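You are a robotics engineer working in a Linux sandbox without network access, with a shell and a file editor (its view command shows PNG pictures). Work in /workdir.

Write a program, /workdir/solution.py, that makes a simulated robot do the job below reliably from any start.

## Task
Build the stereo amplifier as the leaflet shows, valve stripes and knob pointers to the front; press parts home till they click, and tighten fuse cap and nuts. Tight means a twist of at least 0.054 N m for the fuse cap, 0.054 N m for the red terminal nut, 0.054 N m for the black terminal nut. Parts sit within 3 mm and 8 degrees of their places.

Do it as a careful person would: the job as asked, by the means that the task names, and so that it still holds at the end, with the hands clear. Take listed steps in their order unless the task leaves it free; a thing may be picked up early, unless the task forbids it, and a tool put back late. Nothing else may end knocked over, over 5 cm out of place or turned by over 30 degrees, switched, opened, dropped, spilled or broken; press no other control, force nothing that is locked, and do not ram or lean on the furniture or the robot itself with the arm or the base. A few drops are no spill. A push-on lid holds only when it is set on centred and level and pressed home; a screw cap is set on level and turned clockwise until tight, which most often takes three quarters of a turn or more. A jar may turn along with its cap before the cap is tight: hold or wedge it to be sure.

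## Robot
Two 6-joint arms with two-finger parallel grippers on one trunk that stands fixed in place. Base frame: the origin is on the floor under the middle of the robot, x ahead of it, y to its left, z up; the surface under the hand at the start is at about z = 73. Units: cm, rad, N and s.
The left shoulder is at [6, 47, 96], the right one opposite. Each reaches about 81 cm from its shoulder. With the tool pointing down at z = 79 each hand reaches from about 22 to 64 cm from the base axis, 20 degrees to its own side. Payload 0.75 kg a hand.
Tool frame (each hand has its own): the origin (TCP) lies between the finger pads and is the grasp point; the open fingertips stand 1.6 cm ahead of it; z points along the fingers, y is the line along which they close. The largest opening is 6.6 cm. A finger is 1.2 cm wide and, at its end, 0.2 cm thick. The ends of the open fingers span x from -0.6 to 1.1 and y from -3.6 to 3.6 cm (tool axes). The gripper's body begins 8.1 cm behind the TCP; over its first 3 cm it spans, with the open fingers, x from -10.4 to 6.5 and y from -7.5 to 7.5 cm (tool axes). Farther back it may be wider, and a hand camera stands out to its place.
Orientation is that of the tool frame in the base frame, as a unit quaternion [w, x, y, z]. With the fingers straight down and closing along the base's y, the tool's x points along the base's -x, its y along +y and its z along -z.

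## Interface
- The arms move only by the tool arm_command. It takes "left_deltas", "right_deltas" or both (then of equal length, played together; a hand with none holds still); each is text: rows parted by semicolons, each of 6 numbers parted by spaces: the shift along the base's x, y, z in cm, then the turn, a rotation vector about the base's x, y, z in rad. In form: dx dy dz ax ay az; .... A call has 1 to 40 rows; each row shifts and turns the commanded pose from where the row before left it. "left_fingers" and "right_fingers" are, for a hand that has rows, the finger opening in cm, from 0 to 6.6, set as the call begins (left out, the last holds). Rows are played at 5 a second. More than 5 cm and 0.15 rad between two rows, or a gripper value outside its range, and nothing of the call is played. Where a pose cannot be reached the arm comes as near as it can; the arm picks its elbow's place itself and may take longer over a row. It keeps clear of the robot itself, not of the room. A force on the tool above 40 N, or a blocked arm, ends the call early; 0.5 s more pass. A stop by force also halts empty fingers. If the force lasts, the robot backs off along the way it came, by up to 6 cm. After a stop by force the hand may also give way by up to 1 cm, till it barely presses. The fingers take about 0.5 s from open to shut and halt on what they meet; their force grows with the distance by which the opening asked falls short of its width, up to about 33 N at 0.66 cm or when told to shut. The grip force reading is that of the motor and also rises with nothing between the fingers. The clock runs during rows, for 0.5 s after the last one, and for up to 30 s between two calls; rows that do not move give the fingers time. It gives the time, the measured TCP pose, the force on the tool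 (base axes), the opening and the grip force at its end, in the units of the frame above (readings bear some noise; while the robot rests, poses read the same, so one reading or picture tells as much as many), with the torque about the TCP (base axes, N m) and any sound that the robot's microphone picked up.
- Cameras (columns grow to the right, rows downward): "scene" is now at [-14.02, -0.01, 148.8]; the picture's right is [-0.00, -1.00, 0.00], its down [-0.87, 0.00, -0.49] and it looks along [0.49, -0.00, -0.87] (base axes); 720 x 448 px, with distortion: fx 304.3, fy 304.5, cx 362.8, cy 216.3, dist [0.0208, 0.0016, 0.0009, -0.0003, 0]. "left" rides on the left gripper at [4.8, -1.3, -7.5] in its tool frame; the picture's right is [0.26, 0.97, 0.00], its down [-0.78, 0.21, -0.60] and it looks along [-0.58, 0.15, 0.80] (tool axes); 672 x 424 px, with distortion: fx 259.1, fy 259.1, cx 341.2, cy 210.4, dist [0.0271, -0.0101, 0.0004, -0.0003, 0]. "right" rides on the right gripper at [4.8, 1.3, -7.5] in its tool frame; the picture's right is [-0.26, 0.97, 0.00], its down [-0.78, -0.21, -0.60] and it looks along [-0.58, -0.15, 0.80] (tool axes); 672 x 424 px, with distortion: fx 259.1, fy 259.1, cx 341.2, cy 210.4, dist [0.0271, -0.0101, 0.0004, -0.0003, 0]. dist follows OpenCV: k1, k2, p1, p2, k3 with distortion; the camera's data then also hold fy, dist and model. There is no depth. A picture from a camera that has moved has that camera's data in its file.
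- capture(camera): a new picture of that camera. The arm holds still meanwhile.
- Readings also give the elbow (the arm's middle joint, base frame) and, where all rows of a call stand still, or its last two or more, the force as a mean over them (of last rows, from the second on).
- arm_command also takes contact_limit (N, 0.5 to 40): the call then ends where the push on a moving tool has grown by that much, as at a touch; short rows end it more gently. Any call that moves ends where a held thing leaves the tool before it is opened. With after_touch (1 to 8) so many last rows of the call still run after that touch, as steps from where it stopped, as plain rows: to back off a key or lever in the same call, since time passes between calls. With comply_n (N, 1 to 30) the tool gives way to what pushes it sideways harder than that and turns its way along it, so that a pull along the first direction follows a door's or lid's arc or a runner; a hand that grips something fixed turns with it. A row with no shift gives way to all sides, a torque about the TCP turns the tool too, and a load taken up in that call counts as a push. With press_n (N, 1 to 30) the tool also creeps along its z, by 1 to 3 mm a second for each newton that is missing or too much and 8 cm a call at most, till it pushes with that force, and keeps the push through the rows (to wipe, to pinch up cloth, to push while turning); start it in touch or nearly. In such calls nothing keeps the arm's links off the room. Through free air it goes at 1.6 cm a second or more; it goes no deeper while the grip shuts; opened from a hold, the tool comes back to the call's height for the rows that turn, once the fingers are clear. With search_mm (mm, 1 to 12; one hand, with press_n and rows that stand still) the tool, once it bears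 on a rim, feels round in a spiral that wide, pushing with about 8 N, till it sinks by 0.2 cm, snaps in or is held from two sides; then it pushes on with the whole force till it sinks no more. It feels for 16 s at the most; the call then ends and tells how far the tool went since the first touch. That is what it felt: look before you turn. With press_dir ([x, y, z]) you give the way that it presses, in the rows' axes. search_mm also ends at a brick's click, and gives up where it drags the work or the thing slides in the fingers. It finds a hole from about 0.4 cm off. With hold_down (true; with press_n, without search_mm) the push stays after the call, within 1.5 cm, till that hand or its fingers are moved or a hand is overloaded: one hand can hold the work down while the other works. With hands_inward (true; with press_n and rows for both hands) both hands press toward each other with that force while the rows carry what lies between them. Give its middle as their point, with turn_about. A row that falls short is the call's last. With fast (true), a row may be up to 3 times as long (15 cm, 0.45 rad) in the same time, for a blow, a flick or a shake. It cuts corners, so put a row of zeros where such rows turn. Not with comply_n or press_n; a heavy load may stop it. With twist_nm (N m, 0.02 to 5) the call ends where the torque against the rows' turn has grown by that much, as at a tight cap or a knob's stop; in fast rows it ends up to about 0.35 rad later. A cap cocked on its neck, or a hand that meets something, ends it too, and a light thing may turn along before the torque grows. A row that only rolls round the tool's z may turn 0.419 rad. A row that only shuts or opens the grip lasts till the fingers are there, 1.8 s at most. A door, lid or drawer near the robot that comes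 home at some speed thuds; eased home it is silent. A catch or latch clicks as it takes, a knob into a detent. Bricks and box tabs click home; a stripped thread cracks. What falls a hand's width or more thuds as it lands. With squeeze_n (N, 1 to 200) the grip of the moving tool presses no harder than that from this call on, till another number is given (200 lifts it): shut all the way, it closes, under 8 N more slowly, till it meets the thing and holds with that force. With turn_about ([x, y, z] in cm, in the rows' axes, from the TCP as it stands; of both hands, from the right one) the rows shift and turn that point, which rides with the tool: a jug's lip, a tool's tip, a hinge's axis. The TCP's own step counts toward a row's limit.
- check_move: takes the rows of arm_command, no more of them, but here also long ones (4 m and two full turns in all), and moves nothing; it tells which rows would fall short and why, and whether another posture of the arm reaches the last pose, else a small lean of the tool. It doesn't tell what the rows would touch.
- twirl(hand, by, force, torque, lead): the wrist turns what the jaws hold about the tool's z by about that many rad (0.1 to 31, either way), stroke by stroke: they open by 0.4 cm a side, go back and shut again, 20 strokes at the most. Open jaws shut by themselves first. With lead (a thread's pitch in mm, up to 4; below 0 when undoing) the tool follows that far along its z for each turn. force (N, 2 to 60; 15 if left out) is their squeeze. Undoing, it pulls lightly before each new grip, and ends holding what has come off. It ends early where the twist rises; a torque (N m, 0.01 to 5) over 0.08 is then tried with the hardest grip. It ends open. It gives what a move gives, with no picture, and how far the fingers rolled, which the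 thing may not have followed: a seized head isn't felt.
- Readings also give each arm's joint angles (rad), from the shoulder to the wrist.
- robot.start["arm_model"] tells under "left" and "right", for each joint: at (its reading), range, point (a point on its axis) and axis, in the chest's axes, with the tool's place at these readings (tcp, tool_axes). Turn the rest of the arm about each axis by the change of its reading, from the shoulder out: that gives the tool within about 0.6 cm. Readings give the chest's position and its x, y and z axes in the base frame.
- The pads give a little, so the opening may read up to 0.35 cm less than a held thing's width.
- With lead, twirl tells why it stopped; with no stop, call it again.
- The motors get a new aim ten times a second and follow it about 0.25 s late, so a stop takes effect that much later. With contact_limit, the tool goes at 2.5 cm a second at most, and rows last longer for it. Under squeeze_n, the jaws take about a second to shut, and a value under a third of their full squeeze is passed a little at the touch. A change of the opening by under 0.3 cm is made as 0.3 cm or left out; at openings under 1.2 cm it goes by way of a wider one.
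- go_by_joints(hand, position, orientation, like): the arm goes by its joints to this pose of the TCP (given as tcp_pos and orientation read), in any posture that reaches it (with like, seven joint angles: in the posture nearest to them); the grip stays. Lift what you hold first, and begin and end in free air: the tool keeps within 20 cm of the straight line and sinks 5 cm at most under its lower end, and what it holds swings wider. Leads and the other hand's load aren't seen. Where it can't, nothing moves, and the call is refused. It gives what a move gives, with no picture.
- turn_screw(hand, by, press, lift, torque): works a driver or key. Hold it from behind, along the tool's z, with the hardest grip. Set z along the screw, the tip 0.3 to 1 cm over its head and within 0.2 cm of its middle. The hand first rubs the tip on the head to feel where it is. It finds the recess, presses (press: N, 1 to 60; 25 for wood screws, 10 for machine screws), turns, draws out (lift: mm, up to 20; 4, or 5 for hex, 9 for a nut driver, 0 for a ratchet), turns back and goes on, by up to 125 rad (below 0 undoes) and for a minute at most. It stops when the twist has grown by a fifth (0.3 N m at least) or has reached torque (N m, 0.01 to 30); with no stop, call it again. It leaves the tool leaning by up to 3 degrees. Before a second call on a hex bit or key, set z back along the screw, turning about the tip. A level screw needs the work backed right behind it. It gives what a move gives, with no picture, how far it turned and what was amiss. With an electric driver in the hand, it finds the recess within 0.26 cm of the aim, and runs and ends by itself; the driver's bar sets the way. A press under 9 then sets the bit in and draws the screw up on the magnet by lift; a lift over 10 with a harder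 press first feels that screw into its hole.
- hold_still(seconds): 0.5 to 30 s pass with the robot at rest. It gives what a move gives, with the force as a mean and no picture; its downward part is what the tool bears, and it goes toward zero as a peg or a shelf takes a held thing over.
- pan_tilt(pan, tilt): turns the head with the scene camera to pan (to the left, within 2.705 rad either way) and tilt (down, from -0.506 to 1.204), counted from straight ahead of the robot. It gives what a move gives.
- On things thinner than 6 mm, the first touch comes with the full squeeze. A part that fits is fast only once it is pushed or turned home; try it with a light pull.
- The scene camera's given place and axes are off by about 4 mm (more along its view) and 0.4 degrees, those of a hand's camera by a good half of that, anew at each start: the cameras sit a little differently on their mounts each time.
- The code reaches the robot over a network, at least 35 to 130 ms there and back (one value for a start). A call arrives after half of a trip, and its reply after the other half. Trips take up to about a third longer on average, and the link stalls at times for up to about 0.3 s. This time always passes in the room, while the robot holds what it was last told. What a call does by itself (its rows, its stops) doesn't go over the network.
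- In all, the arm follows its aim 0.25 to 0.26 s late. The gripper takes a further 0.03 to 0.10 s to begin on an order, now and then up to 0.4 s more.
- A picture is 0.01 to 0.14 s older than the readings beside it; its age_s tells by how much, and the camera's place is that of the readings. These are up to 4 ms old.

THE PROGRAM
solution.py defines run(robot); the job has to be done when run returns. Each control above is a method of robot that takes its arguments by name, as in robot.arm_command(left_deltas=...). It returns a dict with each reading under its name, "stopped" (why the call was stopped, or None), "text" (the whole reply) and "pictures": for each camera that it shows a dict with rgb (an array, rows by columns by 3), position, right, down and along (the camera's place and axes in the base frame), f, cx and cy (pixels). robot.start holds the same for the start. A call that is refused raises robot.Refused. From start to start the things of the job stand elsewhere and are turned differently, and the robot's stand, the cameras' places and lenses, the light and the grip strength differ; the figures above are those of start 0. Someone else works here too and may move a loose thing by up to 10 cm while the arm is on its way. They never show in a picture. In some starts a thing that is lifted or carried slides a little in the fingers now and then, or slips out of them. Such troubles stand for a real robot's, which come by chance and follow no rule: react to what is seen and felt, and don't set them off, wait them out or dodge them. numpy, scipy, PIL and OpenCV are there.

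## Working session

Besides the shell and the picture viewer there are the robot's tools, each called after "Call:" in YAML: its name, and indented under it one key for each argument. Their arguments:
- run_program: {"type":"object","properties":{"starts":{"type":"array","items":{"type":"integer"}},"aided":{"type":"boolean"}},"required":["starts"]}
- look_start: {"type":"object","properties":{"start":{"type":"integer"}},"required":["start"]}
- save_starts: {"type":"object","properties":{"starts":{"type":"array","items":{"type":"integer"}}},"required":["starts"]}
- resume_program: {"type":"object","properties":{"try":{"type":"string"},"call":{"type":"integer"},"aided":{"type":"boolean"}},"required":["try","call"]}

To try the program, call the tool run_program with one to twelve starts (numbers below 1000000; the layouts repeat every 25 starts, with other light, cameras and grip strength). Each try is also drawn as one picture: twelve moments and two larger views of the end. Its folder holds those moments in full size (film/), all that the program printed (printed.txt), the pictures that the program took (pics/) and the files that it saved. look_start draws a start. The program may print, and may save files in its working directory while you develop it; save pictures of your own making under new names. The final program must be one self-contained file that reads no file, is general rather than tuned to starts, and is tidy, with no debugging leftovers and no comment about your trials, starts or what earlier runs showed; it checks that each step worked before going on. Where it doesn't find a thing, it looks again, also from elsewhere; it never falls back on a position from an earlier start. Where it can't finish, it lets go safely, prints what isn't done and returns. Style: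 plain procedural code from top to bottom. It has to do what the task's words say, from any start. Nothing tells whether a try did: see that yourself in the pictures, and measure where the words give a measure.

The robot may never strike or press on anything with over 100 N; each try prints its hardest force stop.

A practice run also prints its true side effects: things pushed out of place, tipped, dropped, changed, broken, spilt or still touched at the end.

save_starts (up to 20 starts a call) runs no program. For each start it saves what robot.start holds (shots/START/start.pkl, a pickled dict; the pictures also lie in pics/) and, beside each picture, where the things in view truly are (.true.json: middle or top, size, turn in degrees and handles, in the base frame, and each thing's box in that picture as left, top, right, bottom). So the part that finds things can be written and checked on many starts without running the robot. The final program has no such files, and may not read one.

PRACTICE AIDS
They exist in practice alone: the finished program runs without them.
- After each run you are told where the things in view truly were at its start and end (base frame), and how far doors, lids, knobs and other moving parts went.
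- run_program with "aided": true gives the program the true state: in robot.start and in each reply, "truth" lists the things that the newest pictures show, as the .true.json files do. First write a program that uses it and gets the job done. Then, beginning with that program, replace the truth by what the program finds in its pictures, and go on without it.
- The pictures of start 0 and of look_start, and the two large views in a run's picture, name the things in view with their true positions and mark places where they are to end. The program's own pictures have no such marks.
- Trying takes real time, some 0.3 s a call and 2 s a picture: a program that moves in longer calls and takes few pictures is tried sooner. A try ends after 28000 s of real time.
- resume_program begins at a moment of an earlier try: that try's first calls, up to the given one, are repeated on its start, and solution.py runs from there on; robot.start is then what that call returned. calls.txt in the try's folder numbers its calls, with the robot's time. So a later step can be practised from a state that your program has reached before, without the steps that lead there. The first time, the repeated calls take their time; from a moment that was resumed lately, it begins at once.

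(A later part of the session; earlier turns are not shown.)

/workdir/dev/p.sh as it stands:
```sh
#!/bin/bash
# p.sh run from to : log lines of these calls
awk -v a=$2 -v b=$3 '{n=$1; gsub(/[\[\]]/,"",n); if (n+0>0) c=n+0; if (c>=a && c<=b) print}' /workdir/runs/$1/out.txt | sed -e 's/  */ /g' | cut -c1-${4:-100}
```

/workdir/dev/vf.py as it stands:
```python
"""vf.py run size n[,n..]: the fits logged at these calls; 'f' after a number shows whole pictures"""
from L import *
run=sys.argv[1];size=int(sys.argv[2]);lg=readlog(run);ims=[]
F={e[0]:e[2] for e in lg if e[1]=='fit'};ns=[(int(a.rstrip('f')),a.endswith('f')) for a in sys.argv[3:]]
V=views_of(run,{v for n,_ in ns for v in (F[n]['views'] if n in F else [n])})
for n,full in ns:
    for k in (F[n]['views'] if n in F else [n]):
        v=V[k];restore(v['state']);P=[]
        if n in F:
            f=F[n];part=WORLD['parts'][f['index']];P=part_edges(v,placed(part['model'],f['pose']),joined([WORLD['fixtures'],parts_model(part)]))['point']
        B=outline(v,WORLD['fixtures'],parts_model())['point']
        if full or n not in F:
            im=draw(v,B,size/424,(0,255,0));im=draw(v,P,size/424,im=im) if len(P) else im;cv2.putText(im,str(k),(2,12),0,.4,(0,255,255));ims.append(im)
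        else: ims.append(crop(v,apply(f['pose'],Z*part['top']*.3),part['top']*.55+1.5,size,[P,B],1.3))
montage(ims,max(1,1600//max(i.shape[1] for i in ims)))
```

```bash
cd /workdir && python3 - <<'E'
import re
for s in (5,12,19):
    o=[]
    for l in open(f'runs/014_start{s}/out.txt'):
        if l.startswith('=='): name=' '.join(l.split()[1:3])
        m=re.search(r'push \[(.*?)\] \[(.*?)\] (\d+) F \[(.*?)\]',l)
        if 'snap' in l: o.append('*')
        if ' top ' in l: o.append('TOP')
        if m:
            p,a,F=[[float(x) for x in m.group(i).split()] for i in (1,2,4)];f=int(m.group(3))
            o.append('%d:%.0f(%.1f,%.1f,%.0f)'%(f,F[2],p[2],(p[0]**2+p[1]**2)**.5,(a[0]**2+a[1]**2)**.5))
            if f==0:
                if len(o)>2: print(s,name[:12],' '.join(o))
                o=[]
E
dev/p.sh 014_start19 105 118; dev/p.sh 014_start19 1385 1389; cd dev; python3 vf.py 014_start19 300 109 111f 1387f
```

```text
5 pointer knob 6:13(1.9,0.5,0) 12:17(1.8,0.4,0) 17:20(1.3,0.6,0) * 22:23(0.5,0.3,0) 0:2(0.6,0.4,0)
5 pointer knob 6:9(1.7,0.4,1) 12:13(1.4,0.2,0) 17:18(1.2,0.2,0) 22:21(1.1,0.2,0) * 26:23(-0.0,0.4,0) 0:5(0.2,0.6,0)
5 smoothing ca 6:12(-0.2,0.9,1) 12:15(-0.3,0.8,1) 17:19(-0.4,0.7,0) * 22:17(-1.2,0.5,0) 0:4(-0.8,0.6,0)
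5 valve shield 6:10(1.3,1.0,0) 12:16(1.0,0.5,0) 17:15(1.1,0.4,0) 22:22(0.7,0.4,0) 26:24(0.6,0.6,0) * 0:3(-0.2,0.5,0)
5 rectifier va 6:11(0.4,2.8,1) 12:16(0.3,2.9,1) 17:18(0.1,2.7,1) 22:20(0.0,2.8,1) * 26:24(-0.6,0.7,0) 0:7(-0.2,0.6,0)
5 output valve 6:6(1.6,0.6,0) 12:10(1.4,0.6,0) 17:15(1.5,0.7,0) 22:19(1.3,0.7,0) 26:19(1.2,0.9,0) 0:-0(1.7,0.8,0)
5 output valve TOP 8:15(6.6,1.6,0) 16:19(6.6,1.6,0) * 22:25(5.7,1.4,0) 0:9(6.1,1.4,0)
12 pointer knob 6:7(2.0,0.7,0) 12:10(2.2,0.6,0) 17:15(2.0,0.5,0) 22:17(2.1,0.6,0) 26:20(2.0,0.5,0) 0:-0(2.1,0.4,0)
12 pointer knob TOP 8:7(8.7,0.9,0) 16:14(8.1,0.6,0) 22:18(8.1,0.7,0) 27:20(8.1,0.7,0) * 31:22(7.5,0.9,0) 0:2(7.3,0.5,0)
12 output trans TOP 6:7(2.2,0.7,0) 12:12(2.4,0.6,0) 17:14(2.3,0.7,0) * 22:18(1.2,0.8,0) 0:-1(1.6,0.6,0)
12 valve shield 6:10(1.1,1.4,0) 12:15(1.1,1.2,0) 17:16(1.1,0.4,0) 22:20(0.7,0.2,0) * 26:17(0.1,0.6,0) 0:0(0.2,0.5,0)
12 valve shield 6:5(2.3,1.6,1) 12:11(2.2,1.2,0) 17:12(2.2,1.2,0) 22:17(1.9,1.6,0) 26:22(1.3,2.3,1) 0:0(1.6,2.1,1)
12 output valve TOP 6:10(2.8,1.6,0) 12:11(2.9,1.5,0) 17:16(2.9,1.0,0) * 22:18(2.1,1.2,0) 0:-1(1.6,0.7,0)
12 rectifier va 6:10(1.8,0.4,0) 12:12(1.9,0.4,0) 17:14(1.8,0.8,0) * 22:20(1.1,0.9,0) 0:3(0.7,0.6,0)
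12 output valve 6:10(2.1,3.0,1) 12:14(2.0,2.8,1) 17:17(2.0,2.4,0) * 22:18(1.2,1.2,0) 0:2(0.9,1.5,0)
19 pointer knob 6:7(1.9,0.3,0) 12:10(1.8,0.1,0) 17:13(1.5,0.2,0) 22:18(1.4,0.1,0) * 26:18(0.3,0.4,0) 0:-3(0.7,0.6,0)
19 pointer knob 6:10(1.9,0.5,1) 12:14(1.4,0.6,1) 17:18(1.3,0.6,1) * 22:19(0.1,0.3,0) 0:8(0.2,0.4,1)
19 output trans 6:3(2.7,0.1,0) 12:6(2.6,0.1,0) 17:13(2.3,0.2,0) * 22:15(1.1,0.7,1) 0:-4(1.5,0.5,0)
19 smoothing ca 6:2(1.6,0.9,0) 12:13(0.8,0.5,0) 17:16(0.5,0.7,0) * 22:16(-0.2,0.8,0) 0:1(-0.4,0.5,0)
19 valve shield 6:10(1.0,0.2,1) 12:14(1.0,0.3,0) 17:17(0.9,0.3,0) * 22:17(0.2,0.3,1) 0:-2(0.2,0.9,1)
19 valve shield 6:4(2.2,0.7,1) 12:10(1.9,1.0,1) 17:15(1.8,1.1,1) 22:16(1.6,1.7,1) 26:22(1.4,1.6,1) 0:0(1.4,1.0,1)
19 output valve TOP 6:14(1.8,1.1,1) 12:16(1.5,1.0,0) 17:19(1.2,0.3,1) * 22:16(0.8,0.5,1) 0:2(1.2,1.1,1)
19 rectifier va 6:3(1.1,1.3,0) 12:9(1.1,1.6,0) 17:12(0.6,2.5,0) 22:19(0.2,2.3,0) * 26:20(-0.4,0.3,0) 0:-11(0.3,1.2,0)
19 output valve 6:11(1.8,3.4,1) 12:16(1.7,3.3,1) 17:15(1.7,2.1,0) 22:20(1.5,2.1,0) * 26:19(0.5,0.6,0) 0:3(1.0,0.7,0)
 111 inspect [107, 111] [0.76 0.41] d [-0.0 0.2 0.2] [0 -0 1] [0.61 16.26]
 no truth
 plan right 68 True 3.0
 113 before [113] [0.69] d [0.4 0.4 0.0] [-0 0 -0] [0.03]
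 pick failed
 118 inspect [115, 118] [0.76 0.42] d [-5.3 5.2 -1.9] [-0 0 -2] [0.09 4.15]
== pilot lamp jewel 118 t 233.7 cpu 14
== red terminal nut 118 t 233.7 cpu 14
 1386 inspect [1384, 1386] [0.62 0.74] d [1.1 -0.5 0.2] [0 1 -0] [0.69 12.06]
 1389 inspect [1384, 1386, 1389] [0.62 0.74 0.72] d [0.1 0.0 0.0] [0 -0 -0] [0.71 29.38]
 TRUE [7.3 39.0 -0.3] yaw -115.0 tilt 0 z [-5.0 4.4]
 plan left -15 True 0.7
 pick failedTraceback (most recent call last):
  File "/workdir/dev/vf.py", line 8, in <module>
    v=V[k];restore(v['state']);P=[]
      ~^^^
KeyError: 109
```

```bash
cd /workdir && ls -la . src dev runs && wc -l src/*.py dev/*.py
```

```text
.:
total 48
drwxr-xr-x  8 agent agent 4096 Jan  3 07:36 .
drwxr-xr-x 22 root  root  4096 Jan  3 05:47 ..
drwxr-xr-x  3 agent agent 4096 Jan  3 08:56 dev
-rwxr-xr-x  1 agent agent 1014 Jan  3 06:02 mont.py
drwxr-xr-x  2 agent agent 4096 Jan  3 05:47 pics
drwxr-xr-x 30 agent agent 4096 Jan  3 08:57 runs
drwxr-xr-x 22 agent agent 4096 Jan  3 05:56 shots
-rw-r--r--  1 agent agent  785 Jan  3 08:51 solution.py
drwxr-xr-x  2 agent agent 4096 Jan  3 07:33 src
drwxr-xr-x  3 agent agent 4096 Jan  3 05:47 start0
-rw-r--r--  1 agent agent  533 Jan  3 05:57 tab.py

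dev:
total 368
drwxr-xr-x 3 agent agent   4096 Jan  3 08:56 .
drwxr-xr-x 8 agent agent   4096 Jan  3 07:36 ..
-rw-r--r-- 1 agent agent 226833 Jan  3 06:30 D.pkl
-rw-r--r-- 1 agent agent   4445 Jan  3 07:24 L.py
-rw-r--r-- 1 agent agent   1864 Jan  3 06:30 P.pkl
drwxr-xr-x 2 agent agent   4096 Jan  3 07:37 __pycache__
-rw-r--r-- 1 agent agent    578 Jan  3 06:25 arm.py
-rw-r--r-- 1 agent agent   2136 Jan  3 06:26 arm2.py
-rw-r--r-- 1 agent agent   2389 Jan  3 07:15 arm3.py
-rw-r--r-- 1 agent agent   1996 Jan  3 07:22 arm4.py
-rw-r--r-- 1 agent agent   1636 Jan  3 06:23 ba.py
-rw-r--r-- 1 agent agent   5756 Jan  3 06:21 ch.py
-rw-r--r-- 1 agent agent    778 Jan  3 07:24 close.py
-rw-r--r-- 1 agent agent   1219 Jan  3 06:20 crops.py
-rw-r--r-- 1 agent agent   1065 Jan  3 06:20 crops2.py
-rw-r--r-- 1 agent agent   5287 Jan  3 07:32 dims.py
-rw-r--r-- 1 agent agent   2631 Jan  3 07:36 e.py
-rw-r--r-- 1 agent agent   1547 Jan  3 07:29 ft.py
-rw-r--r-- 1 agent agent   1444 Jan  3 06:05 kin0.py
-rw-r--r-- 1 agent agent    503 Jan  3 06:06 kin1.py
-rw-r--r-- 1 agent agent    458 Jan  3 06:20 kin2.py
-rw-r--r-- 1 agent agent   1868 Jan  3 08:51 main14.py
-rw-r--r-- 1 agent agent   1238 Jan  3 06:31 old.py
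-rw-r--r-- 1 agent agent   2392 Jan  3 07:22 out012.txt
-rwxr-xr-x 1 agent agent    217 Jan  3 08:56 p.sh
-rw-r--r-- 1 agent agent    966 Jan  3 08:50 pl.py
-rw-r--r-- 1 agent agent   1881 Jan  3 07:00 plant.py
-rw-r--r-- 1 agent agent    656 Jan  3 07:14 realign.py
-rwxr-xr-x 1 agent agent    303 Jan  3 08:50 s.sh
-rw-r--r-- 1 agent agent    395 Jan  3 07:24 show.py
-rw-r--r-- 1 agent agent    535 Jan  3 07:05 sub.py
-rw-r--r-- 1 agent agent   1883 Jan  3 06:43 t.py
-rw-r--r-- 1 agent agent   1045 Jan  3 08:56 vf.py
-rw-r--r-- 1 agent agent   1622 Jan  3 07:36 x.py

runs:
total 120
drwxr-xr-x 30 agent agent 4096 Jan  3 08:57 .
drwxr-xr-x  8 agent agent 4096 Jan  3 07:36 ..
drwxr-xr-x  3 agent agent 4096 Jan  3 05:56 002_start1
drwxr-xr-x  4 agent agent 4096 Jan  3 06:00 003_start0
drwxr-xr-x  4 agent agent 4096 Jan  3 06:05 004_start1
drwxr-xr-x  4 agent agent 4096 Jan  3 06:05 004_start2
drwxr-xr-x  4 agent agent 4096 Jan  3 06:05 004_start3
drwxr-xr-x  4 agent agent 4096 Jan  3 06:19 005_start0
drwxr-xr-x  4 agent agent 4096 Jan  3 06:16 005_start12
drwxr-xr-x  4 agent agent 4096 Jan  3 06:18 005_start4
drwxr-xr-x  4 agent agent 4096 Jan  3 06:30 006_start4
drwxr-xr-x  4 agent agent 4096 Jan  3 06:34 007_start12
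drwxr-xr-x  4 agent agent 4096 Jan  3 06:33 007_start4
drwxr-xr-x  4 agent agent 4096 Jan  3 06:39 008_start0
drwxr-xr-x  4 agent agent 4096 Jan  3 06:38 008_start4
drwxr-xr-x  4 agent agent 4096 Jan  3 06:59 009_start12
drwxr-xr-x  4 agent agent 4096 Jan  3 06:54 009_start18
drwxr-xr-x  4 agent agent 4096 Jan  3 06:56 009_start5
drwxr-xr-x  4 agent agent 4096 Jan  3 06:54 009_start9
drwxr-xr-x  4 agent agent 4096 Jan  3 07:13 010_start0
drwxr-xr-x  4 agent agent 4096 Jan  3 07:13 010_start12
drwxr-xr-x  4 agent agent 4096 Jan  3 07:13 010_start19
drwxr-xr-x  4 agent agent 4096 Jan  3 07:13 010_start4
drwxr-xr-x  4 agent agent 4096 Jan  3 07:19 011_start12
drwxr-xr-x  4 agent agent 4096 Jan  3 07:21 012_start12
drwxr-xr-x  4 agent agent 4096 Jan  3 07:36 013_start5
drwxr-xr-x  4 agent agent 4096 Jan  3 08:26 014_start12
drwxr-xr-x  4 agent agent 4096 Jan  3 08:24 014_start19
drwxr-xr-x  4 agent agent 4096 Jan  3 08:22 014_start5
drwxr-xr-x  4 agent agent 4096 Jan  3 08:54 015_start5

src:
total 120
drwxr-xr-x 2 agent agent  4096 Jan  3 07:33 .
drwxr-xr-x 8 agent agent  4096 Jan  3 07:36 ..
-rw-r--r-- 1 agent agent   131 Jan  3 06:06 00_head.py
-rw-r--r-- 1 agent agent  3931 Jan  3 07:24 10_geometry.py
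-rw-r--r-- 1 agent agent  2770 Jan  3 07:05 20_camera.py
-rw-r--r-- 1 agent agent 12550 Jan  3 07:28 30_solids.py
-rw-r--r-- 1 agent agent  3686 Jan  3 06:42 40_bench.py
-rw-r--r-- 1 agent agent  6057 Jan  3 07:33 42_parts.py
-rw-r--r-- 1 agent agent  2621 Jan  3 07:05 45_gripper.py
-rw-r--r-- 1 agent agent  8325 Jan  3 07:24 50_arms.py
-rw-r--r-- 1 agent agent  4404 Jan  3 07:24 52_paths.py
-rw-r--r-- 1 agent agent 10422 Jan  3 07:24 55_locate.py
-rw-r--r-- 1 agent agent  6049 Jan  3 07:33 56_fit.py
-rw-r--r-- 1 agent agent   948 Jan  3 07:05 57_survey.py
-rw-r--r-- 1 agent agent  5626 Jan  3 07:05 60_plan.py
-rw-r--r-- 1 agent agent  3414 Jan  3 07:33 62_inspect.py
-rw-r--r-- 1 agent agent  6405 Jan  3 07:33 65_handle.py
-rw-r--r-- 1 agent agent  1799 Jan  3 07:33 67_screw.py
     7 src/00_head.py
   109 src/10_geometry.py
    60 src/20_camera.py
   230 src/30_solids.py
    59 src/40_bench.py
   108 src/42_parts.py
    45 src/45_gripper.py
   180 src/50_arms.py
    98 src/52_paths.py
   200 src/55_locate.py
   109 src/56_fit.py
    21 src/57_survey.py
   104 src/60_plan.py
    70 src/62_inspect.py
   143 src/65_handle.py
    34 src/67_screw.py
    78 dev/L.py
    13 dev/arm.py
    34 dev/arm2.py
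    37 dev/arm3.py
    31 dev/arm4.py
    28 dev/ba.py
    80 dev/ch.py
    14 dev/close.py
    24 dev/crops.py
    18 dev/crops2.py
    50 dev/dims.py
    33 dev/e.py
    17 dev/ft.py
    33 dev/kin0.py
    10 dev/kin1.py
     9 dev/kin2.py
    38 dev/main14.py
    22 dev/old.py
    19 dev/pl.py
    31 dev/plant.py
    14 dev/realign.py
     6 dev/show.py
     9 dev/sub.py
    35 dev/t.py
    15 dev/vf.py
    30 dev/x.py
  2305 total
```

```bash
cd /workdir && cat src/00_head.py src/10_geometry.py src/20_camera.py src/30_solids.py
```

```text
import itertools
import math

import cv2
import numpy as np
from scipy import ndimage
from scipy.spatial.transform import Rotation
# ---------------------------------------------------------------------------
# Frames and arm kinematics. A pose is a 4 x 4 matrix; lengths are in cm.
# ---------------------------------------------------------------------------

X, Y, Z = np.eye(3)
SIDE = {"left": 1, "right": -1}
OTHER = {"left": "right", "right": "left"}
UPPER_ARM = np.array([5.955, 0.0, 30.0])
FOREARM = 30.0
WRIST_TO_TCP = 20.0
FLANGE_TO_TOOL = np.array([[0.0, 0, 1], [0, 1, 0], [-1, 0, 0]])
DOWN = np.diag([-1.0, 1, -1])
SPINS = np.radians(np.arange(0, 360, 15))
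JOINT_LOW = np.array([-3.05, -1.81, 0.6, -3.05, 0.2, -3.05])
JOINT_HIGH = np.array([3.05, 1.22, 3.10, 3.05, 2.19, 3.05])


def unit(v):
    return v / (np.linalg.norm(v, axis=-1, keepdims=True) + 1e-12)


def wrap(angle):
    return (angle + np.pi) % (2 * np.pi) - np.pi


def rot(vector):
    return cv2.Rodrigues(np.asarray(vector, float))[0]


def rotvec(matrix):
    return Rotation.from_matrix(matrix[:3, :3]).as_rotvec()


def frame(position=(0, 0, 0), turn=None):
    pose = np.eye(4)
    pose[:3, 3] = position
    if turn is not None:
        pose[:3, :3] = turn
    return pose


def turned(angle, axis):
    return frame(turn=rot(angle * axis))


def inverse(pose):
    return frame(-pose[:3, :3].T @ pose[:3, 3], pose[:3, :3].T)


def apply(pose, points):
    return np.asarray(points) @ pose[:3, :3].T + pose[:3, 3]


def shifted(pose, shift):
    return frame(pose[:3, 3] + shift, pose[:3, :3])


def nudged(pose, step):
    """The pose shifted by step[:3] and turned about its own origin by step[3:]."""
    return frame(pose[:3, 3] + step[:3], rot(step[3:]) @ pose[:3, :3])


def difference(goal, pose):
    """The step that nudges pose to goal."""
    return np.r_[goal[:3, 3] - pose[:3, 3], rotvec(goal[:3, :3] @ pose[:3, :3].T)]


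def shoulder(hand):
    return np.array([6.0, 47.0 * SIDE[hand], 96.0])


def arm_chain(hand, q):
    """Tool pose, and a point and the direction of each joint's axis."""
    side = SIDE[hand]
    upper = rot(-side * q[0] * Z) @ rot(q[1] * Y)
    lower = upper @ rot((q[2] - np.pi / 2) * Y)
    rolled = lower @ rot(-side * q[3] * X)
    flange = rolled @ rot(q[4] * Y) @ rot(-side * q[5] * X)
    base = shoulder(hand)
    elbow = base + upper @ UPPER_ARM
    wrist = elbow + FOREARM * lower[:, 0]
    tool = frame(wrist + WRIST_TO_TCP * flange[:, 0], flange @ FLANGE_TO_TOOL)
    points = np.array([base, base, elbow, wrist, wrist, wrist])
    axes = np.array([-side * Z, upper[:, 1], upper[:, 1], -side * lower[:, 0],
                     rolled[:, 1], -side * flange[:, 0]])
    return tool, points, axes


def tool_pose(hand, q):
    return arm_chain(hand, q)[0]


def inverse_kinematics(hand, poses, offsets, margin):
    """For each pose, the joint angles less their offsets; NaN where they are not well inside their ranges."""
    side, upper = SIDE[hand], math.hypot(*UPPER_ARM)
    x, y, z = np.moveaxis(poses[..., :3, 3] - WRIST_TO_TCP * poses[..., :3, 2] - shoulder(hand), -1, 0)
    out, heading = np.hypot(x, y), np.arctan2(y, x)
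    reach = np.hypot(out, z)
    lift = np.arctan2(z, out) + np.arccos(
        np.clip((upper ** 2 + reach ** 2 - FOREARM ** 2) / (2 * upper * reach), -1, 1))
    dip = np.arctan2(upper * np.sin(lift) - z, out - upper * np.cos(lift))
    lean = math.atan2(UPPER_ARM[2], UPPER_ARM[0]) - lift
    a, b, c = np.moveaxis(poses[..., :3, :3] @ FLANGE_TO_TOOL.T, (-2, -1), (0, 1))
    a, b = np.cos(heading) * a + np.sin(heading) * b, np.cos(heading) * b - np.sin(heading) * a
    a, c = np.cos(dip) * a - np.sin(dip) * c, np.cos(dip) * c + np.sin(dip) * a
    q = np.stack([-side * heading, lean, dip - lean + np.pi / 2, -side * np.arctan2(b[0], -c[0]),
                  np.arccos(np.clip(a[0], -1, 1)), -side * np.arctan2(a[1], a[2])], -1) - offsets
    fine = np.all((q > JOINT_LOW + margin) & (q < JOINT_HIGH - margin), -1) & (reach > 19) & (out > 14)
    return np.where(fine[..., None], q, np.nan)
# ---------------------------------------------------------------------------
# Cameras. A view is a dict with an undistorted image, its lens and its pose.
# ---------------------------------------------------------------------------

def stated_camera_pose(picture):
    u, _, v = np.linalg.svd(np.column_stack([picture[k] for k in ("right", "down", "along")]))
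    return frame(picture["position"], u @ v)


def make_view(picture):
    lens = np.array([[picture["f"], 0, picture["cx"] - 0.5],
                     [0, picture.get("fy", picture["f"]), picture["cy"] - 0.5], [0, 0, 1.0]])
    rgb = np.asarray(picture["rgb"], np.float32)
    size = rgb.shape[1::-1]
    map_x, map_y = cv2.initUndistortRectifyMap(
        lens, np.asarray(picture.get("dist", np.zeros(5)), float), None, lens, size, cv2.CV_32FC1)
    image = cv2.remap(rgb, map_x, map_y, cv2.INTER_CUBIC, borderMode=cv2.BORDER_REPLICATE)
    return {"image": image.clip(0, 255), "f": lens.diagonal()[:2], "centre": lens[:2, 2],
            "size": np.array(size), "pose": stated_camera_pose(picture),
            "robot depth": np.full(image.shape[:2], 1e4, np.float32)}


def project(view, points):
    """Pixels of points; those behind the camera land far outside the picture."""
    local = (np.asarray(points) - view["pose"][:3, 3]) @ view["pose"][:3, :3]
    depth = local[..., 2:]
    pixels = local[..., :2] / np.maximum(depth, 0.3) * view["f"] + view["centre"]
    return np.where(depth > 0.3, pixels, -1e4)


def rays(view, pixels):
    flat = (np.asarray(pixels, float) - view["centre"]) / view["f"]
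    return np.concatenate([flat, np.ones_like(flat[..., :1])], -1) @ view["pose"][:3, :3].T


def on_level(view, pixels, height):
    """Where the lines of sight through pixels meet a level plane."""
    ways, eye = rays(view, pixels), view["pose"][:3, 3]
    return eye + ways * (height - eye[2]) / np.minimum(ways[..., 2:], -1e-3)


def sample(image, pixels):
    """Image values at a list or a grid of pixels."""
    grid = np.asarray(pixels, np.float32)
    if grid.size == 0:
        return np.zeros(grid.shape[:-1] + image.shape[2:], image.dtype)
    values = cv2.remap(image, grid.reshape(len(grid), -1, 2), None, cv2.INTER_LINEAR,
                       borderMode=cv2.BORDER_REPLICATE)
    return values.reshape(grid.shape[:-1] + image.shape[2:])


def depth_of(view, points):
    return (points - view["pose"][:3, 3]) @ view["pose"][:3, 2]


def in_sight(view, pixels, depth=1e3):
    """Which pixels lie in the picture and are not, at the given depth, behind the robot."""
    inside = np.all((pixels >= 3) & (pixels <= view["size"] - 4), -1)
    index = np.rint(pixels).astype(int) * inside[..., None]
    return inside & (view["robot depth"][index[..., 1], index[..., 0]] > depth)
# ---------------------------------------------------------------------------
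# Models made of boxes, cylinders, cones and balls: ray casting, outlines, distances.
# ---------------------------------------------------------------------------

BOX, CYLINDER, BALL = 0, 1, 2
SHINY, GLASS = (-1, -1, -1), (-2, -2, -2)


def solid(form, centre, half, colour, fillet=0.0, weight=1.0, taper=0.0):
    """A model of one solid; weight says how far its edges are to be trusted in pictures."""
    return {"form": np.array([form]), "centre": np.array([centre], float), "turn": np.eye(3)[None],
            "half": np.array([half], float), "colour": np.array([colour], float),
            "fillet": np.array([fillet], float), "weight": np.array([weight], float),
            "taper": np.array([taper], float)}


def box(x, y, low, high, depth, width, colour, **more):
    return solid(BOX, (x, y, (low + high) / 2), (depth / 2, width / 2, (high - low) / 2), colour, **more)


def cylinder(x, y, low, high, radius, colour, **more):
    return solid(CYLINDER, (x, y, (low + high) / 2), (radius, radius, (high - low) / 2), colour, **more)


def lathed(profile, colour, **more):
    """A round body on the z axis, from the heights and radii of its profile."""
    return joined([cylinder(0, 0, low, high, (r + s) / 2, colour, taper=(s - r) / (s + r), **more)
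                   for (low, r), (high, s) in zip(profile, profile[1:])])


def joined(models):
    return {key: np.concatenate([m[key] for m in models]) for key in models[0]}


def chosen(table, which):
    return {key: value[which] for key, value in table.items()}


def placed(model, pose):
    return dict(model, centre=apply(pose, model["centre"]), turn=pose[:3, :3] @ model["turn"])


def widest(model):
    return model["half"] * (1 + np.outer(np.abs(model["taper"]), (1, 1, 0)))


def room(model, balls, enough):
    """How far balls (x, y, z, radius) are from a model; distances beyond enough are not told apart."""
    points, radius = balls[..., :3].reshape(-1, 3), balls[..., 3].ravel()
    low, high = points.T - radius - enough, points.T + radius + enough
    spread = np.einsum("nij,nj->ni", np.abs(model["turn"]), widest(model))
    start, end = model["centre"] - spread, model["centre"] + spread
    least = np.full(len(points), float(enough))
    for i in np.nonzero(np.all((end > low.min(1, initial=1e4)) & (start < high.max(1, initial=-1e4)), 1)
                        & (model["half"][:, 2] > 0.08))[0]:
        near = np.nonzero((low[2] < end[i, 2]) & (low[1] < end[i, 1]) & (high[1] > start[i, 1])
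                          & (low[0] < end[i, 0]) & (high[0] > start[i, 0]))[0]
        local, half = (points[near] - model["centre"][i]) @ model["turn"][i], model["half"][i]
        beyond = np.abs(local) - half
        if model["form"][i] == CYLINDER:
            girth = half[0] * (1 + model["taper"][i] * (local[:, 2] / half[2]).clip(-1, 1))
            beyond = np.column_stack([np.hypot(*local.T[:2]) - girth, beyond[:, 2]])
        elif model["form"][i] == BALL:
            beyond = np.linalg.norm(local, axis=1, keepdims=True) - half[0]
        distance = np.linalg.norm(beyond.clip(0), axis=1) + beyond.max(1).clip(None, 0)
        least[near] = np.minimum(least[near], distance - radius[near])
    return least.reshape(balls.shape[:-1])


def cast(model, eye, ways):
    """For rays from the eye: the first solid hit (-1 for none), how far it is, and its normal."""
    ways = unit(ways)
    offset = model["centre"] - eye
    near = np.sum(offset ** 2, 1) - np.sum(widest(model) ** 2, 1)
    ray, index = np.nonzero(ways @ offset.T > np.where(near > 0, np.sqrt(np.abs(near)), -np.inf))
    form, half, taper = model["form"][index], model["half"][index], model["taper"][index]
    start = np.einsum("nij,ni->nj", model["turn"], -offset)[index] / half
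    way = np.einsum("nij,ni->nj", model["turn"][index], ways[ray]) / half + 1e-12
    curved = np.column_stack([form != BOX, form != BOX, form == BALL])
    girth, growth = 1 + taper * start[:, 2], taper * way[:, 2]
    a = np.sum(way * way * curved, 1) - growth ** 2 + 1e-18
    b = np.sum(start * way * curved, 1) - girth * growth
    root = np.sqrt(np.maximum(b * b - a * (np.sum(start * start * curved, 1) - girth ** 2), 0))
    walls = np.sign(way) * (1 + curved)
    enters = np.column_stack([(-walls - start) / way, np.where((a > 0) | (growth > 0), (-b - root) / a, -1e9)])
    leave = np.minimum(((walls - start) / way).min(1), np.where((a > 0) | (growth < 0), (root - b) / a, 1e9))
    enter = enters.max(1)
    hits = np.nonzero((enter < leave) & (enter > 0))[0]
    hits = hits[np.argsort(enter[hits])]
    hits = hits[np.unique(ray[hits], return_index=True)[1]]
    face = enters[hits].argmax(1)[:, None]
    outward = (start[hits] + way[hits] * enter[hits, None]) * curved[hits]
    outward[:, 2] -= (taper * (girth + growth * enter))[hits]
    local = np.where(face == 3, outward, -walls[hits] * (face == np.arange(3))) / half[hits]
    first, depth, normal = np.full(len(ways), -1), np.full(len(ways), 1e4), np.zeros_like(ways)
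    first[ray[hits]], depth[ray[hits]] = index[hits], enter[hits]
    normal[ray[hits]] = unit(np.einsum("nij,nj->ni", model["turn"][index[hits]], local))
    return first, depth, normal


def shaded(model, first, normal):
    """Expected colours at ray hits; negative where the colour can't be foreseen."""
    colour = np.where(first[:, None] < 0, -1.0, model["colour"][first])
    return colour * (0.55 + 0.45 * normal[:, 2:].clip(0, 1))


def solid_edges(form, half, taper, eye, spacing):
    """Points and tangents along the edges of a solid, in its frame scaled to size 1."""
    def steps(length, least=1):
        count = int(min(max(length / spacing, least), 70))
        return (np.arange(count)[:, None] + 0.5) / count

    pieces = []
    if form == BOX:
        for k in range(3):
            along, u, v = np.roll(np.eye(3), -k, 0)
            line = (2 * steps(2 * half[k]) - 1) * along * 0.92
            if half[k] > 0.05:
                pieces += [(line + i * u + j * v, along) for i in (-1, 1) for j in (-1, 1)]
    else:
        angle = 2 * np.pi * steps(2 * np.pi * half[0], 8)
        ring = np.cos(angle) * X + np.sin(angle) * Y
        around = np.cos(angle) * Y - np.sin(angle) * X
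        far = math.hypot(*eye[:2])
        pieces += [(ring * (1 + taper) + Z, around), (ring * (1 - taper) - Z, around)]
        girth = 1 + taper * eye[2]
        for sign in (-1, 1) if far > 1.01 * abs(girth) and half[2] > 0.05 else ():
            bearing = math.atan2(eye[1], eye[0]) + sign * math.acos(girth / far)
            side = math.cos(bearing) * X + math.sin(bearing) * Y
            along = Z + taper * side
            pieces.append((side + (2 * steps(2 * half[2]) - 1) * along * 0.92, along))
    points = np.vstack([p for p, _ in pieces])
    tangents = np.vstack([np.broadcast_to(t, p.shape) for p, t in pieces])
    keep = (points[:, 2] > -0.99) | (half[2] > 0.02)
    return points[keep], tangents[keep]


def pointing(way):
    """A turn that takes the z axis to the given direction, or one for each of several."""
    way = unit(way)
    across = unit(np.cross(np.where(np.abs(way[..., 1:2]) < 0.9, Y, X), way))
    return np.stack([across, np.cross(way, across), way], -1)


def outline(view, model, others=None, gap=4.0):
    """The edge points of a model that a view shows, with the colours on both their sides."""
    eye = view["pose"][:3, 3]
    away = np.linalg.norm(model["centre"] - eye, axis=1)
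    ahead = (model["centre"] - eye) @ view["pose"][:3, 2] + np.linalg.norm(model["half"], axis=1)
    points, tangents, index = [np.zeros((0, 3))], [np.zeros((0, 3))], [np.zeros(0, int)]
    for i in np.nonzero((model["weight"] > 0) & (ahead > 0.5 * away))[0]:
        centre, turn, half = model["centre"][i], model["turn"][i], model["half"][i]
        p, t = solid_edges(model["form"][i], half, model["taper"][i], (eye - centre) @ turn / half,
                           gap * away[i] / view["f"][0])
        points.append(centre + (p * half) @ turn.T)
        tangents.append(unit((t * half) @ turn.T))
        index.append(np.full(len(p), i))
    edges = {"point": np.vstack(points), "tangent": np.vstack(tangents), "solid": np.concatenate(index)}
    edges = chosen(edges, in_sight(view, project(view, edges["point"]), depth_of(view, edges["point"])))
    pixels = project(view, edges["point"])
    edges["normal"] = unit(project(view, edges["point"] + 0.01 * edges["tangent"]) - pixels)[:, ::-1] * (1, -1)
    scene = model if others is None else joined([model, others])
    probes = np.vstack([pixels + k * edges["normal"] for k in (-0.6, 0.6, -2.2, 2.2)])
    first, depth, normal = cast(scene, eye, rays(view, probes))
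    colour = shaded(scene, first, normal).reshape(4, -1, 3)
    first, depth, normal = first.reshape(4, -1), depth.reshape(4, -1), normal.reshape(4, -1, 3)
    own = first[:2] == edges["solid"]
    crease = np.sum(normal[0] * normal[1], 1) < 0.5
    reach = np.linalg.norm(edges["point"] - eye, axis=1)
    plain = np.all(colour[:2, :, 0] >= 0, 0)
    edges["contrast"] = (colour[1] - colour[0]) * plain[:, None]
    crowded = np.linalg.norm(colour[2:] - colour[:2], axis=2).max(0) > 12
    edges["weight"] = model["weight"][edges["solid"]] * np.where(crowded, 0.25, 1.0)
    fillet = model["fillet"][edges["solid"]]
    inward = unit(np.cross(edges["tangent"], edges["point"] - eye))
    inward *= np.sign(np.sum(inward * (model["centre"][edges["solid"]] - edges["point"]), 1))[:, None]
    local = np.abs(np.einsum("nij,ni->nj", model["turn"][edges["solid"]], inward))
    cut = np.where(model["form"][edges["solid"]] == BOX, local.sum(1), np.hypot(*local.T[:2]) + local[:, 2]) - 1
    edges["point"] = edges["point"] + inward * (fillet * cut)[:, None]
    alike = np.all(scene["colour"][first[0]] == scene["colour"][first[1]], 1) & (np.abs(depth[0] - depth[1]) < 0.3)
    shown = own.any(0) & (~alike | (crease & (fillet == 0))) & (depth[:2].min(0) > 0.975 * reach - 0.1)
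    return chosen(edges, shown & (~plain | (np.linalg.norm(edges["contrast"], axis=1) > 15)))


def edge_strength(view, edges, offsets):
    """How strongly the picture changes as expected, at offsets across each edge point."""
    normal = edges["normal"][:, None]
    line = project(view, edges["point"])[:, None] + offsets[:, None] * normal
    along = normal[..., ::-1] * (1, -1)
    change = sum(sample(view["image"], line + k * along + 0.7 * normal)
                 - sample(view["image"], line + k * along - 0.7 * normal) for k in (-1, 0, 1)) / 3
    expected = unit(edges["contrast"])[:, None]
    size = np.linalg.norm(change, axis=2)
    agreeing = np.sum(change * expected, 2).clip(0) ** 2 / (size + 1e-6)
    strength = np.where(np.any(expected != 0, 2), agreeing, size)
    return strength * in_sight(view, line, depth_of(view, edges["point"])[:, None])


def find_edges(view, edges, span):
    """Adds to each edge point the pixel where the picture has that edge; drops the faint ones."""
    offsets = np.linspace(-span, span, 2 * int(min(2 * span, 16)) + 1)
    strength = edge_strength(view, edges, offsets)
    inner = strength[:, 1:-1]
    peaks = inner * (inner >= strength[:, :-2]) * (inner > strength[:, 2:])
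    peaks *= (strength[:, :-2] > 0) & (strength[:, 2:] > 0)
    best = np.argmax(peaks * (1 - 0.6 * (offsets[1:-1] / span) ** 2), 1)
    rows = np.arange(len(best))
    before, peak, after = strength[rows, best], peaks[rows, best], strength[rows, best + 2]
    fine = (0.5 * (after - before) / np.maximum(2 * peak - before - after, 1e-6)).clip(-0.5, 0.5)
    shift = offsets[best + 1] + fine * (offsets[1] - offsets[0])
    found = dict(edges, pixel=project(view, edges["point"]) + shift[:, None] * edges["normal"],
                 weight=edges["weight"] * peak ** 2 / (peak ** 2 + 15 ** 2))
    return chosen(found, peak > 5)


def edge_slopes(view, edges):
    """How far each edge moves across itself, in pixels, as its point is shifted."""
    turn, eye = view["pose"][:3, :3], view["pose"][:3, 3]
    local = (edges["point"] - eye) @ turn
    across = edges["normal"] * view["f"] / local[:, 2:]
    return np.column_stack([across, -np.sum(across * local[:, :2], 1) / local[:, 2]]) @ turn.T


def edge_errors(view, edges):
    """Misses across the found edges in pixels, and how moving each point would close them."""
    return np.sum((edges["pixel"] - project(view, edges["point"])) * edges["normal"], 1), edge_slopes(view, edges)


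def trust(miss, scale):
    return 1 / (1 + (miss / scale) ** 2) ** 2
```

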